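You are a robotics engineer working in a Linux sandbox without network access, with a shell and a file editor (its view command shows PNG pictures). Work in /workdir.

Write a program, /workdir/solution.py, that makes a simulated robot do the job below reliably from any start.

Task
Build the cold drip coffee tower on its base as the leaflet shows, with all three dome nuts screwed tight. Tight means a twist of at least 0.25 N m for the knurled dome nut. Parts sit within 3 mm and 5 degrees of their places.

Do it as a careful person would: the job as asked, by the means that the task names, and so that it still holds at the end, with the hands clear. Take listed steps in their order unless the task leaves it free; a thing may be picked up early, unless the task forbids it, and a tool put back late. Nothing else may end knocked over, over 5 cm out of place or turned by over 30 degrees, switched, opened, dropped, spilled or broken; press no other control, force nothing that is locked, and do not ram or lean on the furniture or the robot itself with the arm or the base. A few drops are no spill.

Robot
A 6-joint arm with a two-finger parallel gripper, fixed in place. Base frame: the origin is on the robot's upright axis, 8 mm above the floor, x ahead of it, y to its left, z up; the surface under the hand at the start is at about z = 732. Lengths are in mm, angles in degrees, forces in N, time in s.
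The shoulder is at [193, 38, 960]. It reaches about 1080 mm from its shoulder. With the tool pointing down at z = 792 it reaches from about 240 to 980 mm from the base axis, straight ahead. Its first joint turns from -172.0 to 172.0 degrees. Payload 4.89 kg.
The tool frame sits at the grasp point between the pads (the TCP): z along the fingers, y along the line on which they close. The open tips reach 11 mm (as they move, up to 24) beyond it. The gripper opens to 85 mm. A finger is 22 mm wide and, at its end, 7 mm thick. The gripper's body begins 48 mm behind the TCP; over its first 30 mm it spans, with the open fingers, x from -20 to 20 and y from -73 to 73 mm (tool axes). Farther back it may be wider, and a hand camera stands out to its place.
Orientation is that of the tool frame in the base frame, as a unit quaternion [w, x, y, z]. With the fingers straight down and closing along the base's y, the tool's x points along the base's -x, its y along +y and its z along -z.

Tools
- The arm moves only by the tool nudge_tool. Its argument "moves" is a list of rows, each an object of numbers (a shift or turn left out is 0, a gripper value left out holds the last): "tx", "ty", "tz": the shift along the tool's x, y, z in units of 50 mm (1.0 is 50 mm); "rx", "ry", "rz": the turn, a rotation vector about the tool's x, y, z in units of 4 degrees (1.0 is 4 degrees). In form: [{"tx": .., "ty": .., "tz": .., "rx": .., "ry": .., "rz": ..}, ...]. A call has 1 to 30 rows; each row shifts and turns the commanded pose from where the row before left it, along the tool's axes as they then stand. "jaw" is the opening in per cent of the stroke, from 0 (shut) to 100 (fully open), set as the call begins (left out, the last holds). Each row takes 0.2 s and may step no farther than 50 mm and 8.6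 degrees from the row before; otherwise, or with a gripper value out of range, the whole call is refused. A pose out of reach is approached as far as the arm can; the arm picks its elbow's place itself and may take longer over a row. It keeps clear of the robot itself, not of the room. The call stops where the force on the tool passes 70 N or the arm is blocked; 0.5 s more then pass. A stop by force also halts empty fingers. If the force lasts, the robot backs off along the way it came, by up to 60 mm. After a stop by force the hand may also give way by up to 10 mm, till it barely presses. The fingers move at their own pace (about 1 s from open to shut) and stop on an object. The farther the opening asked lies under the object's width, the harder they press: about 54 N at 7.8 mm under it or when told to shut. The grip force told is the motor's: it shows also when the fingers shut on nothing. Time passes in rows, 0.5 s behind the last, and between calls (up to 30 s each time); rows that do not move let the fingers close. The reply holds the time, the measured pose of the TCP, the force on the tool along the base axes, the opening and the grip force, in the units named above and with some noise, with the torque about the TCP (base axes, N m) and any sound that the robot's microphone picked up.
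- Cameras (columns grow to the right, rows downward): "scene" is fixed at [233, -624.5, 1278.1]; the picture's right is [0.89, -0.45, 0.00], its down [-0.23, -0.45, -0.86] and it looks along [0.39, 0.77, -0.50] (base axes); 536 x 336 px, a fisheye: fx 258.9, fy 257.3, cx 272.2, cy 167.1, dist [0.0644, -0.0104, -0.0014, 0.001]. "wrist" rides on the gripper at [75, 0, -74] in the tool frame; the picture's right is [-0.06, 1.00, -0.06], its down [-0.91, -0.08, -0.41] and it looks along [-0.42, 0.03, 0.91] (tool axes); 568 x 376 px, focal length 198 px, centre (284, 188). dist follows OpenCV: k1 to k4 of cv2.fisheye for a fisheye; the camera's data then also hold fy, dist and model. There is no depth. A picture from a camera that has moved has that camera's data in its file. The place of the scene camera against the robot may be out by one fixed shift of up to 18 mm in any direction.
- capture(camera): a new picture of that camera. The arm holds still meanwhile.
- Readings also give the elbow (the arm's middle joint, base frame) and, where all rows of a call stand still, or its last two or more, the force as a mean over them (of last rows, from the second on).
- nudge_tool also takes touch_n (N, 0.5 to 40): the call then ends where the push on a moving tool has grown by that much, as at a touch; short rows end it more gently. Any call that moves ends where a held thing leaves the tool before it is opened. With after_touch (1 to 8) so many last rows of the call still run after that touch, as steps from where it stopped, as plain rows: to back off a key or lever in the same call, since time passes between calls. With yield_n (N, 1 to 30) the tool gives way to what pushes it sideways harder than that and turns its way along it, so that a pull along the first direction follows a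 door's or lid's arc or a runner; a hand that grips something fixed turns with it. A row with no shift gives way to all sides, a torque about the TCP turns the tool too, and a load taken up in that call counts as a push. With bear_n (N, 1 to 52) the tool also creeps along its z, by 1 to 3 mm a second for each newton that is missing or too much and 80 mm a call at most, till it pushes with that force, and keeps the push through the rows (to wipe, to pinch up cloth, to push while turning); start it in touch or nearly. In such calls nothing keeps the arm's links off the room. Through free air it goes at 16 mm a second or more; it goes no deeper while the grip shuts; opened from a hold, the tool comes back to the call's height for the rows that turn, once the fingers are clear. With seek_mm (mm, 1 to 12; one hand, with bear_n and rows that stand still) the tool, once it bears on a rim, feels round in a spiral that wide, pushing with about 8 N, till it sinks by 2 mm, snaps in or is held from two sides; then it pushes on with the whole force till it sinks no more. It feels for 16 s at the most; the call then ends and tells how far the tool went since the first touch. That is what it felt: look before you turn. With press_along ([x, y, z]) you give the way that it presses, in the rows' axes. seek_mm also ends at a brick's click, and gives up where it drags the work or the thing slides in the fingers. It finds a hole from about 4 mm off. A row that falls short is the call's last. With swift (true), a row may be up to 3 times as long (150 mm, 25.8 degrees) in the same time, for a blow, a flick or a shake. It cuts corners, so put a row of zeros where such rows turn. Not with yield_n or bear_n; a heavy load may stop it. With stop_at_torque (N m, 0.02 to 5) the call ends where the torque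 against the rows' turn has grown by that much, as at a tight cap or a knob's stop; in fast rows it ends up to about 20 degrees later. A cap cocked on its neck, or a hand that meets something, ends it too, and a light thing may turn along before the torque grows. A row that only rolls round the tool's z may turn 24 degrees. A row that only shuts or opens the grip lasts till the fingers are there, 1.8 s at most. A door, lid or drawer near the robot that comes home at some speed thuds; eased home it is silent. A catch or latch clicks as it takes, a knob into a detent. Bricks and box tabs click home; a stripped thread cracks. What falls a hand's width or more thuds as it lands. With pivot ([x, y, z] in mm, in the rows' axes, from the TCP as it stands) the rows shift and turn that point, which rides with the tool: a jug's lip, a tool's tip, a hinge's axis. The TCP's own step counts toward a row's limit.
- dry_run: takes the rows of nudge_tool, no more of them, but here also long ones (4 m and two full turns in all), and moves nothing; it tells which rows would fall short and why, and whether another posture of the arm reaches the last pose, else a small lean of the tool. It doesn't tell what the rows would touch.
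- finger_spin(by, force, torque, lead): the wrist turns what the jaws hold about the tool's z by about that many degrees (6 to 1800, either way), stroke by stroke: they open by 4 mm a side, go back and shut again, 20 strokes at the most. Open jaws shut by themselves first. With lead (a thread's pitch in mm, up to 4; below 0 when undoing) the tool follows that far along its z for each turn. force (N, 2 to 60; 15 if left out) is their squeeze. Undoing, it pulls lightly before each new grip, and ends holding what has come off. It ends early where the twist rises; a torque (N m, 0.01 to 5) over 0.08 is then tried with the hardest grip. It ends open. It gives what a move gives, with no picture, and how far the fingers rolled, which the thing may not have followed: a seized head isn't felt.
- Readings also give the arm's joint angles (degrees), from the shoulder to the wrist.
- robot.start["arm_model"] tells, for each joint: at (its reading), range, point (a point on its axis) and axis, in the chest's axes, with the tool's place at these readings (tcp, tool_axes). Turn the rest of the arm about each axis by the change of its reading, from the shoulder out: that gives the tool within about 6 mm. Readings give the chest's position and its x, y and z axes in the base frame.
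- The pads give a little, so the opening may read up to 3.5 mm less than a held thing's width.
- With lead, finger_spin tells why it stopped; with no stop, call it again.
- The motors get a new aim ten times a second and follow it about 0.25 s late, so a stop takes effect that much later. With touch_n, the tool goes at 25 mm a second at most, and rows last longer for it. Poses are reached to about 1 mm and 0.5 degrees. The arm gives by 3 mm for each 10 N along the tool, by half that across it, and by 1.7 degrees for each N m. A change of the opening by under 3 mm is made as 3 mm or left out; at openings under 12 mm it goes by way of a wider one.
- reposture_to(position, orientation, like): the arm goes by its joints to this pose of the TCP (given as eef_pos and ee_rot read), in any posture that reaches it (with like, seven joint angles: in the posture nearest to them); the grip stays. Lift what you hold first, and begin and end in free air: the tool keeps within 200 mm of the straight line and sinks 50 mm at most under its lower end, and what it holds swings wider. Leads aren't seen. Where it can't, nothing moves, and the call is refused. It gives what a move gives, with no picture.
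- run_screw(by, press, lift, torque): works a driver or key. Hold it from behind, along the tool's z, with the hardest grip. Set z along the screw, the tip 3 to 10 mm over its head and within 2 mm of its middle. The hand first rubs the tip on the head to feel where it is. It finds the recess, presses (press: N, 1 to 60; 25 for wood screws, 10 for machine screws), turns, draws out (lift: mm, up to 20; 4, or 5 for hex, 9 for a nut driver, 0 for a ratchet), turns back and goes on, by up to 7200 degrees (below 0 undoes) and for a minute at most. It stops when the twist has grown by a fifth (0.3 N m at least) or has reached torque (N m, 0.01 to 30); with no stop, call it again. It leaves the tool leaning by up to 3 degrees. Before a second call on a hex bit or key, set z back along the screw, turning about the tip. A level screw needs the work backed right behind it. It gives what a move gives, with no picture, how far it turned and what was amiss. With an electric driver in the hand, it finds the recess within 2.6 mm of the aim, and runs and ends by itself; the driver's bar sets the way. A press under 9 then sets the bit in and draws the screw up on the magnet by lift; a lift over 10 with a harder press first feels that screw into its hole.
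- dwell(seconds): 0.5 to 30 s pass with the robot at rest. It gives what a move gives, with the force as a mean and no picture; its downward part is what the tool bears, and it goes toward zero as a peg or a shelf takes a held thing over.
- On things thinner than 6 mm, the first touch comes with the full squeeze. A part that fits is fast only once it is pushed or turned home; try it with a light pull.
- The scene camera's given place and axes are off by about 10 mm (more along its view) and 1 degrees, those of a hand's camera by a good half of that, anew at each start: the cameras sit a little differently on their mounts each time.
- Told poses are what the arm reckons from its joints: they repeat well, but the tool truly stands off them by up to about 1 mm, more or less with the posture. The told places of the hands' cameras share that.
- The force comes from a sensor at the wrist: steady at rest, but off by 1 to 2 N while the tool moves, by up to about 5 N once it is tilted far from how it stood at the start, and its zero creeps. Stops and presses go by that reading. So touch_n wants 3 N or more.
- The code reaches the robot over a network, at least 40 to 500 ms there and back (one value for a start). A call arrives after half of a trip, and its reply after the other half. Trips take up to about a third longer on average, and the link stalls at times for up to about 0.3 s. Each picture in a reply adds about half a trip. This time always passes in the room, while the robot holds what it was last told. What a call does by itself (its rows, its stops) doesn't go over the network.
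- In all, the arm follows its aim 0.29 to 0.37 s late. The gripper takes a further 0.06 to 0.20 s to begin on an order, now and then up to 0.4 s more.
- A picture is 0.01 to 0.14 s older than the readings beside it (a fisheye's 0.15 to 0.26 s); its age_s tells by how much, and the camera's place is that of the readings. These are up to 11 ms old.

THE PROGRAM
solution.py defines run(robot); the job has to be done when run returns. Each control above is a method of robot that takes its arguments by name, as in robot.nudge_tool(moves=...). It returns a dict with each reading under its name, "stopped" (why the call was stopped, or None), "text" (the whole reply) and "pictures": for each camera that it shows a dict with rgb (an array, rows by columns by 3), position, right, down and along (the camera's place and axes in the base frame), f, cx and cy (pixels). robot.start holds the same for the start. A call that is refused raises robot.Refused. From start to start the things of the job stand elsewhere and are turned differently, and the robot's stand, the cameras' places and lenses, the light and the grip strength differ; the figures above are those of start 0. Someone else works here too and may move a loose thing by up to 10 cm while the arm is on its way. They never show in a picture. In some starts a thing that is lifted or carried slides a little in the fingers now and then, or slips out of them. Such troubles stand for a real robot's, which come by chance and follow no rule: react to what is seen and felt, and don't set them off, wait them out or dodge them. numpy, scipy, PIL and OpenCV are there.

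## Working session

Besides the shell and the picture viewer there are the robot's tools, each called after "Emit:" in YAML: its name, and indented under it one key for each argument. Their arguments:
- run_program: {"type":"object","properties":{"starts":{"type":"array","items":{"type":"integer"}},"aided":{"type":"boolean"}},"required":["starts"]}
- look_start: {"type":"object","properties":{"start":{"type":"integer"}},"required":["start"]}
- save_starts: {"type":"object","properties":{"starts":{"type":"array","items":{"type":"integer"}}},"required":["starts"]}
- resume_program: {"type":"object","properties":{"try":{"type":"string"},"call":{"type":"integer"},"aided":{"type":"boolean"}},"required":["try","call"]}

Start 0 reads:
clock: 0.0
eef_pos: [304.5, -367.3, 1003.0]
ee_rot: [0.0, 0.0, 1.0, 0.0]
force: [0.0, 0.0, 0.0]
wrist_torque: [0.0, 0.0, 0.0]
opening: 85.1
gripper_force: 0.1
joint angles: [-74.0, -6.3, 0.0, 116.8, 110.5, 90.0, -74.0]
elbow: [53.9, 47.0, 1382.2]
chest position: [0.1, -0.1, 959.9]
chest axes: [[1.0, 0.0002, 0.0], [-0.0002, 1.0, 0.0], [0.0, 0.0, 1.0]]
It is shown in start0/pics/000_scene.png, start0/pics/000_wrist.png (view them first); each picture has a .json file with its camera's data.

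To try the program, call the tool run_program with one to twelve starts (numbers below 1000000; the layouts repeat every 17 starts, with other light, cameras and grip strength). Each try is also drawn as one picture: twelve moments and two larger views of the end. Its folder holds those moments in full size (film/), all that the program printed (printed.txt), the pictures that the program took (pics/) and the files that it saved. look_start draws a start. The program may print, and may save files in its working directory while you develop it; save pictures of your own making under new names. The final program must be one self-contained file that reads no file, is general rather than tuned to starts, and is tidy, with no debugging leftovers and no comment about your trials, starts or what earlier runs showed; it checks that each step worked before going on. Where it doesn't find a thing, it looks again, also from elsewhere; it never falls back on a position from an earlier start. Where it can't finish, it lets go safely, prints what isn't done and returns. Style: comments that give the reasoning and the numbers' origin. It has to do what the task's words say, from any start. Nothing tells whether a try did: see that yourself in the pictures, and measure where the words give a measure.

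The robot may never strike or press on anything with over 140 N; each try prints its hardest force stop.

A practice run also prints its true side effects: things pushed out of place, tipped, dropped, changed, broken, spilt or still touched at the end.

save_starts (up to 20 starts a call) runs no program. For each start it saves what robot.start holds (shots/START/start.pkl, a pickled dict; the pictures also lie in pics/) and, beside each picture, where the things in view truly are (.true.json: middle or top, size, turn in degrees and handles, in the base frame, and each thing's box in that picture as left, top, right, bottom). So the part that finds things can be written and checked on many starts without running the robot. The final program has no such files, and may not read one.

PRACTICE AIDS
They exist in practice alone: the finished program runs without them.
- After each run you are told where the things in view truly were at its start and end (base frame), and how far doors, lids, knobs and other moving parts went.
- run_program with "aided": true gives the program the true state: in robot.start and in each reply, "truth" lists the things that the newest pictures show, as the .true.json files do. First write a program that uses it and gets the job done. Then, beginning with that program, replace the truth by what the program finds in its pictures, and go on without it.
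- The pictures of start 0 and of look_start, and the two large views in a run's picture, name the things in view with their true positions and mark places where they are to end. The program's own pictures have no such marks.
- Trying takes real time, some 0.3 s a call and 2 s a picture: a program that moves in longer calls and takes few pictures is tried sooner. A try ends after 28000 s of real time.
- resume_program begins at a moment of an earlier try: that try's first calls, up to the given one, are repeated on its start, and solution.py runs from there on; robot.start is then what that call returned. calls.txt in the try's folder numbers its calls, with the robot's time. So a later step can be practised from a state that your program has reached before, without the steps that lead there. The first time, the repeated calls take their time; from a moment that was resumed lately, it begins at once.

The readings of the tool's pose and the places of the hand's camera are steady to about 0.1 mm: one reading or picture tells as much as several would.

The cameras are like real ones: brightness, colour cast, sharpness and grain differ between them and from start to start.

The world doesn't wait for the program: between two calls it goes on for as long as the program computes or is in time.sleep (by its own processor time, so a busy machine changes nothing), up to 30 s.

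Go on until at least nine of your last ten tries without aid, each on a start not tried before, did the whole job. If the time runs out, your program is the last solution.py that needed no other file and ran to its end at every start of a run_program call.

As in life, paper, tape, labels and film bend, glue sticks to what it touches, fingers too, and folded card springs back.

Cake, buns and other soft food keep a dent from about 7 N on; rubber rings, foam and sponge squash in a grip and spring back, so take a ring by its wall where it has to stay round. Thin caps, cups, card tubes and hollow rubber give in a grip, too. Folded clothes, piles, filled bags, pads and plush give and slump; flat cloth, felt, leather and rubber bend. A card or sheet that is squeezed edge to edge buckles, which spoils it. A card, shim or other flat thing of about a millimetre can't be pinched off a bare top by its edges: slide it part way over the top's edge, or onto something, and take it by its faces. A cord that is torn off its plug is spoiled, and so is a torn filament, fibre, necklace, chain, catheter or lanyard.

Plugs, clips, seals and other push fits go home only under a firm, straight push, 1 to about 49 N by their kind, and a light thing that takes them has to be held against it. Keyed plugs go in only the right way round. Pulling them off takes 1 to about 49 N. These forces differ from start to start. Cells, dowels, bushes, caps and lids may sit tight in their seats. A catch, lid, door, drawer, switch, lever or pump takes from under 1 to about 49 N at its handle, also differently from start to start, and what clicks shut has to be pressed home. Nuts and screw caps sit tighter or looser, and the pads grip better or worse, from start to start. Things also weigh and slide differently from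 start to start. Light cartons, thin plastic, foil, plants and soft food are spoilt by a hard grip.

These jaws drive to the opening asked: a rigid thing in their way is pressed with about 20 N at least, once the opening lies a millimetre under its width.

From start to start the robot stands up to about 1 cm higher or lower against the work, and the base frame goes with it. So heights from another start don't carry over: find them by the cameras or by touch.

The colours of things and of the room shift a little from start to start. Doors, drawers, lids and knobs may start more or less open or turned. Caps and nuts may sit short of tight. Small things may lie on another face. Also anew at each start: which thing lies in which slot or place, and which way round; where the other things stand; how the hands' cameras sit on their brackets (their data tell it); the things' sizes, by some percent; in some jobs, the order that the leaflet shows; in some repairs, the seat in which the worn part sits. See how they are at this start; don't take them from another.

```bash
cd /workdir && ls -laR . | head -50 && cat start0/pics/*.json; nproc; python3 -c "import cv2, scipy, numpy; print(cv2.__version__, scipy.__version__, numpy.__version__)"
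```

```text
.:
total 16
drwxr-xr-x  4 agent agent 4096 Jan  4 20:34 .
drwxr-xr-x 22 root  root  4096 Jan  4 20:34 ..
drwxr-xr-x  2 agent agent 4096 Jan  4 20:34 pics
drwxr-xr-x  3 agent agent 4096 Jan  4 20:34 start0

./pics:
total 8
drwxr-xr-x 2 agent agent 4096 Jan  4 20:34 .
drwxr-xr-x 4 agent agent 4096 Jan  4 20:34 ..

./start0:
total 12
drwxr-xr-x 3 agent agent 4096 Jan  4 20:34 .
drwxr-xr-x 4 agent agent 4096 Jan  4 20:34 ..
drwxr-xr-x 2 agent agent 4096 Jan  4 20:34 pics

./start0/pics:
total 624
drwxr-xr-x 2 agent agent   4096 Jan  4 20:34 .
drwxr-xr-x 3 agent agent   4096 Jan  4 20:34 ..
-rw-r--r-- 1 agent agent    273 Jan  1  1970 000_scene.json
-rw-r--r-- 1 agent agent 266900 Jan  1  1970 000_scene.png
-rw-r--r-- 1 agent agent    197 Jan  1  1970 000_wrist.json
-rw-r--r-- 1 agent agent 350106 Jan  1  1970 000_wrist.png
{"position": [233.0, -624.5, 1278.1], "right": [0.8913, -0.4534, 0.0], "down": [-0.2289, -0.4499, -0.8633], "along": [0.3914, 0.7694, -0.5047], "f": 258.9, "cx": 272.2, "cy": 167.1, "fy": 257.3, "dist": [0.0644, -0.0104, -0.0014, 0.001], "model": "fisheye", "age_s": 0.234}{"position": [228.1, -367.9, 1077.9], "right": [0.0604, 0.9966, 0.0562], "down": [0.9066, -0.0783, 0.4147], "along": [0.4177, 0.0259, -0.9083], "f": 198.5, "cx": 284.0, "cy": 188.0, "age_s": 0.038}2
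4.12.0 1.16.1 2.3.5
```

View /workdir/start0/pics/000_scene.png

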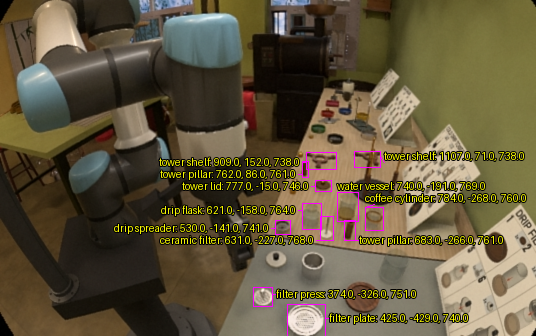

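View /workdir/start0/pics/000_wrist.png

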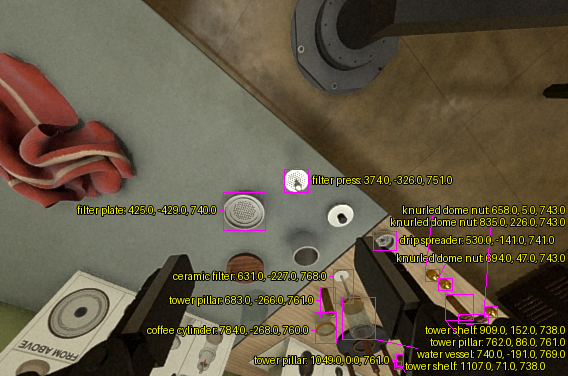

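Emit:
save_starts:
  starts: [0,1,2,3,4,5,6,7,8,9,10,11,12,13,14,15,16]

```text
shots/0: start.pkl, pics/000_scene.true.json, pics/000_wrist.true.json
shots/1: start.pkl, pics/000_scene.true.json, pics/000_wrist.true.json
shots/2: start.pkl, pics/000_scene.true.json, pics/000_wrist.true.json
shots/3: start.pkl, pics/000_scene.true.json, pics/000_wrist.true.json
shots/4: start.pkl, pics/000_scene.true.json, pics/000_wrist.true.json
shots/5: start.pkl, pics/000_scene.true.json, pics/000_wrist.true.json
shots/6: start.pkl, pics/000_scene.true.json, pics/000_wrist.true.json
shots/7: start.pkl, pics/000_scene.true.json, pics/000_wrist.true.json
shots/8: start.pkl, pics/000_scene.true.json, pics/000_wrist.true.json
shots/9: start.pkl, pics/000_scene.true.json, pics/000_wrist.true.json
shots/10: start.pkl, pics/000_scene.true.json, pics/000_wrist.true.json
shots/11: start.pkl, pics/000_scene.true.json, pics/000_wrist.true.json
shots/12: start.pkl, pics/000_scene.true.json, pics/000_wrist.true.json
shots/13: start.pkl, pics/000_scene.true.json, pics/000_wrist.true.json
shots/14: start.pkl, pics/000_scene.true.json, pics/000_wrist.true.json
shots/15: start.pkl, pics/000_scene.true.json, pics/000_wrist.true.json
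shots/16: start.pkl, pics/000_scene.true.json, pics/000_wrist.true.json
```

Emit:
look_start:
  start: 1

```text
clock: 0.0
eef_pos: [588.8, -236.9, 1053.6]
ee_rot: [0.0, 0.0, 1.0, -0.001]
force: [0.0, 0.0, 0.0]
wrist_torque: [0.0, 0.0, 0.0]
opening: 85.3
gripper_force: 0.1
joint angles: [-37.5, 10.9, 0.0, 91.2, 102.2, 90.0, -37.5]
elbow: [127.9, -43.1, 1377.1]
chest position: [-0.0, 0.0, 960.1]
chest axes: [[1.0, 0.0, 0.0], [0.0, 1.0, 0.0], [0.0, 0.0, 1.0]]
pictures: runs/002_start1/pics/000_scene.png, runs/002_start1/pics/000_wrist.png
```

View /workdir/runs/002_start1/pics/000_scene.png

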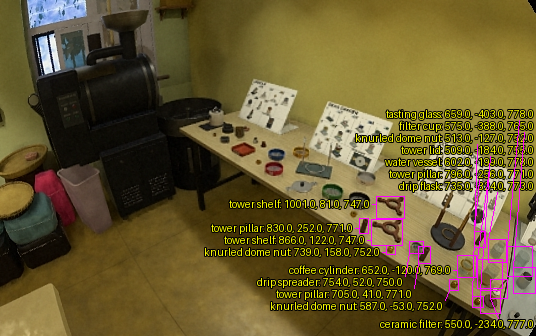

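View /workdir/runs/002_start1/pics/000_wrist.png

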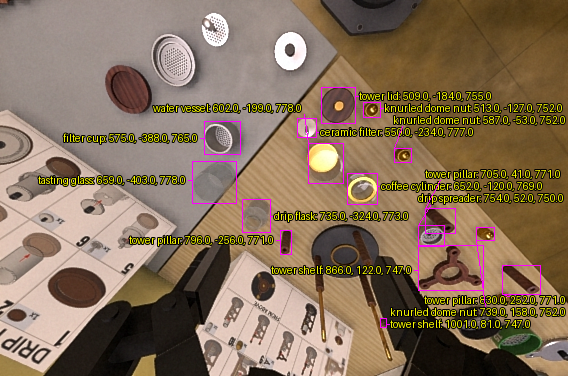

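```bash
cd /workdir && ls -R shots/0 runs; cat shots/0/pics/*.true.json; python3 -c "
import pickle
d=pickle.load(open('shots/0/start.pkl','rb'))
for k,v in d.items():
    if k=='pictures':
        for c,p in v.items():
            print(c,{a:(b if a!='rgb' else b.shape) for a,b in p.items()})
    else: print(k,v)
"
```

```text
runs:
002_start1

runs/002_start1:
pics

runs/002_start1/pics:
000_scene.json
000_scene.png
000_wrist.json
000_wrist.png

shots/0:
pics
start.pkl

shots/0/pics:
000_scene.json
000_scene.png
000_scene.true.json
000_wrist.json
000_wrist.png
000_wrist.true.json
{"time_s": 0.0, "things": [{"name": "drip flask", "centre": [621.0, -158.0, 764.0], "size": [55.0, 55.0, 65.0], "yaw": 141.0, "tilt": 0, "foot_top_z": [732.0, 797.0], "box": [302, 203, 321, 229]}, {"name": "tower shelf", "centre": [1107.0, 71.0, 738.0], "size": [137.0, 121.0, 12.0], "yaw": 38.0, "tilt": 0, "foot_top_z": [732.0, 744.0], "box": [354, 151, 380, 167]}, {"name": "tower shelf", "centre": [909.0, 152.0, 738.0], "size": [137.0, 121.0, 12.0], "yaw": -104.0, "tilt": 0, "foot_top_z": [732.0, 744.0], "box": [306, 152, 336, 169]}, {"name": "coffee cylinder", "centre": [784.0, -268.0, 760.0], "size": [52.0, 52.0, 55.0], "yaw": -12.0, "tilt": 0, "foot_top_z": [732.0, 787.0], "box": [365, 207, 383, 230]}, {"name": "ceramic filter", "centre": [631.0, -227.0, 768.0], "size": [36.0, 36.0, 73.0], "yaw": -36.0, "tilt": 0, "foot_top_z": [732.0, 805.0], "box": [320, 216, 333, 240]}, {"name": "drip spreader", "centre": [530.0, -141.0, 741.0], "size": [46.0, 47.0, 18.0], "yaw": 33.0, "tilt": 0, "foot_top_z": [732.0, 750.0], "box": [275, 220, 290, 234]}, {"name": "tower pillar", "centre": [762.0, 86.0, 761.0], "size": [20.0, 20.0, 59.0], "yaw": 111.0, "tilt": 0, "foot_top_z": [732.0, 791.0], "box": [302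, 161, 308, 177]}, {"name": "tower pillar", "centre": [1049.0, 0.0, 761.0], "size": [20.0, 20.0, 59.0], "yaw": -123.0, "tilt": 0, "foot_top_z": [732.0, 791.0]}, {"name": "tower pillar", "centre": [683.0, -266.0, 761.0], "size": [20.0, 20.0, 59.0], "yaw": 42.0, "tilt": 0, "foot_top_z": [732.0, 791.0], "box": [344, 220, 355, 240]}, {"name": "water vessel", "centre": [740.0, -191.0, 769.0], "size": [57.0, 57.0, 74.0], "yaw": 141.0, "tilt": 0, "foot_top_z": [732.0, 806.0], "box": [337, 192, 358, 221]}, {"name": "tower lid", "centre": [777.0, -15.0, 746.0], "size": [59.0, 59.0, 28.0], "yaw": 120.0, "tilt": 0, "foot_top_z": [732.0, 760.0], "box": [315, 180, 331, 191]}, {"name": "knurled dome nut", "centre": [694.0, 47.0, 743.0], "size": [24.0, 25.0, 22.0], "yaw": -98.0, "tilt": 0, "foot_top_z": [732.0, 754.0]}, {"name": "knurled dome nut", "centre": [835.0, 226.0, 743.0], "size": [24.0, 25.0, 22.0], "yaw": 14.0, "tilt": 0, "foot_top_z": [732.0, 754.0]}, {"name": "knurled dome nut", "centre": [658.0, 5.0, 743.0], "size": [24.0, 25.0, 22.0], "yaw": -172.0, "tilt": 0, "foot_top_z": [732.0, 754.0]}, {"name": "filter press", "centre": [374.0, -326.0, 751.0], "size": [45.0, 45.0, 38.0], "yaw": -131.0, "tilt": 0, "foot_top_z": [732.0, 770.0], "box": [253, 287, 272, 306]}, {"name": "filter plate", "centre": [425.0, -429.0, 740.0], "size": [77.0, 77.0, 16.0], "yaw": -145.0, "tilt": 0, "foot_top_z": [732.0, 748.0], "box": [287, 304, 325, 338]}]}{"time_s": 0.0, "things": [{"name": "drip flask", "centre": [621.0, -158.0, 764.0], "size": [55.0, 55.0, 65.0], "yaw": 141.0, "tilt": 0, "foot_top_z": [732.0, 797.0]}, {"name": "tower shelf", "centre": [1107.0, 71.0, 738.0], "size": [137.0, 121.0, 12.0], "yaw": 38.0, "tilt": 0, "foot_top_z": [732.0, 744.0], "box": [394, 361, 401, 369]}, {"name":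 "tower shelf", "centre": [909.0, 152.0, 738.0], "size": [137.0, 121.0, 12.0], "yaw": -104.0, "tilt": 0, "foot_top_z": [732.0, 744.0], "box": [458, 314, 488, 323]}, {"name": "coffee cylinder", "centre": [784.0, -268.0, 760.0], "size": [52.0, 52.0, 55.0], "yaw": -12.0, "tilt": 0, "foot_top_z": [732.0, 787.0], "box": [315, 312, 336, 343]}, {"name": "ceramic filter", "centre": [631.0, -227.0, 768.0], "size": [36.0, 36.0, 73.0], "yaw": -36.0, "tilt": 0, "foot_top_z": [732.0, 805.0], "box": [333, 269, 353, 303]}, {"name": "drip spreader", "centre": [530.0, -141.0, 741.0], "size": [46.0, 47.0, 18.0], "yaw": 33.0, "tilt": 0, "foot_top_z": [732.0, 750.0], "box": [373, 231, 396, 250]}, {"name": "tower pillar", "centre": [762.0, 86.0, 761.0], "size": [20.0, 20.0, 59.0], "yaw": 111.0, "tilt": 0, "foot_top_z": [732.0, 791.0], "box": [445, 294, 473, 320]}, {"name": "tower pillar", "centre": [1049.0, 0.0, 761.0], "size": [20.0, 20.0, 59.0], "yaw": -123.0, "tilt": 0, "foot_top_z": [732.0, 791.0], "box": [396, 354, 403, 366]}, {"name": "tower pillar", "centre": [683.0, -266.0, 761.0], "size": [20.0, 20.0, 59.0], "yaw": 42.0, "tilt": 0, "foot_top_z": [732.0, 791.0], "box": [320, 287, 335, 317]}, {"name": "water vessel", "centre": [740.0, -191.0, 769.0], "size": [57.0, 57.0, 74.0], "yaw": 141.0, "tilt": 0, "foot_top_z": [732.0, 806.0], "box": [342, 297, 375, 339]}, {"name": "tower lid", "centre": [777.0, -15.0, 746.0], "size": [59.0, 59.0, 28.0], "yaw": 120.0, "tilt": 0, "foot_top_z": [732.0, 760.0]}, {"name": "knurled dome nut", "centre": [694.0, 47.0, 743.0], "size": [24.0, 25.0, 22.0], "yaw": -98.0, "tilt": 0, "foot_top_z": [732.0, 754.0], "box": [438, 278, 452, 290]}, {"name": "knurled dome nut", "centre": [835.0, 226.0, 743.0], "size": [24.0, 25.0, 22.0], "yaw": 14.0, "tilt": 0, "foot_top_z":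 [732.0, 754.0], "box": [484, 306, 497, 317]}, {"name": "knurled dome nut", "centre": [658.0, 5.0, 743.0], "size": [24.0, 25.0, 22.0], "yaw": -172.0, "tilt": 0, "foot_top_z": [732.0, 754.0], "box": [425, 269, 439, 281]}, {"name": "filter press", "centre": [374.0, -326.0, 751.0], "size": [45.0, 45.0, 38.0], "yaw": -131.0, "tilt": 0, "foot_top_z": [732.0, 770.0], "box": [284, 169, 308, 192]}, {"name": "filter plate", "centre": [425.0, -429.0, 740.0], "size": [77.0, 77.0, 16.0], "yaw": -145.0, "tilt": 0, "foot_top_z": [732.0, 748.0], "box": [223, 192, 265, 230]}]}stopped None
text clock: 0.0
eef_pos: [304.5, -367.3, 1003.0]
ee_rot: [0.0, 0.0, 1.0, 0.0]
force: [0.0, 0.0, 0.0]
wrist_torque: [0.0, 0.0, 0.0]
opening: 85.1
gripper_force: 0.1
joint angles: [-74.0, -6.3, 0.0, 116.8, 110.5, 90.0, -74.0]
elbow: [53.9, 47.0, 1382.2]
chest position: [0.1, -0.1, 959.9]
chest axes: [[1.0, 0.0002, 0.0], [-0.0002, 1.0, 0.0], [0.0, 0.0, 1.0]]
clock 0.0
eef_pos [304.5, -367.3, 1003.0]
ee_rot [0.0, 0.0, 1.0, 0.0]
force [0.0, 0.0, 0.0]
wrist_torque [0.0, 0.0, 0.0]
opening 85.1
gripper_force 0.1
joint angles [-74.0, -6.3, 0.0, 116.8, 110.5, 90.0, -74.0]
elbow [53.9, 47.0, 1382.2]
chest position [0.1, -0.1, 959.9]
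chest axes [[1.0, 0.0002, 0.0], [-0.0002, 1.0, 0.0], [0.0, 0.0, 1.0]]
scene {'position': array([ 233. , -624.5, 1278.1]), 'right': array([ 0.8913, -0.4534,  0.    ]), 'down': array([-0.2289, -0.4499, -0.8633]), 'along': array([ 0.3914,  0.7694, -0.5047]), 'f': 258.9, 'cx': 272.2, 'cy': 167.1, 'fy': 257.3, 'dist': array([ 0.0644, -0.0104, -0.0014,  0.001 ]), 'model': 'fisheye', 'age_s': 0.234, 'rgb': (336, 536, 3)}
wrist {'position': array([ 228.1, -367.9, 1077.9]), 'right': array([0.0604, 0.9966, 0.0562]), 'down': array([ 0.9066, -0.0783,  0.4147]), 'along': array([ 0.4177,  0.0259, -0.9083]), 'f': 198.5, 'cx': 284.0, 'cy': 188.0, 'age_s': 0.038, 'rgb': (376, 568, 3)}
arm_model {'at': [-74.04, -6.32, 0.0, 116.81, 110.48, 90.02, -74.04], 'range': [[-170.0, 170.0], [-95.0, 112.0], [0.0, 0.0], [2.0, 164.0], [-66.0, 273.0], [-170.0, 170.0], [-175.0, 175.0]], 'point': [[60.0, 0.0, 0.0], [192.7, 37.9, 0.0], [192.7, 37.9, 0.0], [53.9, 46.9, 422.4], [154.8, -306.1, 285.2], [276.9, -271.2, 285.2], [304.4, -367.3, 185.2]], 'axis': [[0.0, 0.0, 1.0], [0.9615, 0.2749, 0.0], [0.0, 0.0, 0.0], [0.9615, 0.2749, 0.0], [-0.9615, -0.2749, 0.0], [-0.2749, 0.9615, 0.0002], [-0.0004, 0.0001, -1.0]], 'slides': [False, False, False, False, False, False, False], 'tcp': [304.3, -367.3, 43.1], 'tool_axes': [[-1.0, 0.0, 0.0004], [0.0, 1.0, 0.0001], [-0.0004, 0.0001, -1.0]]}
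```

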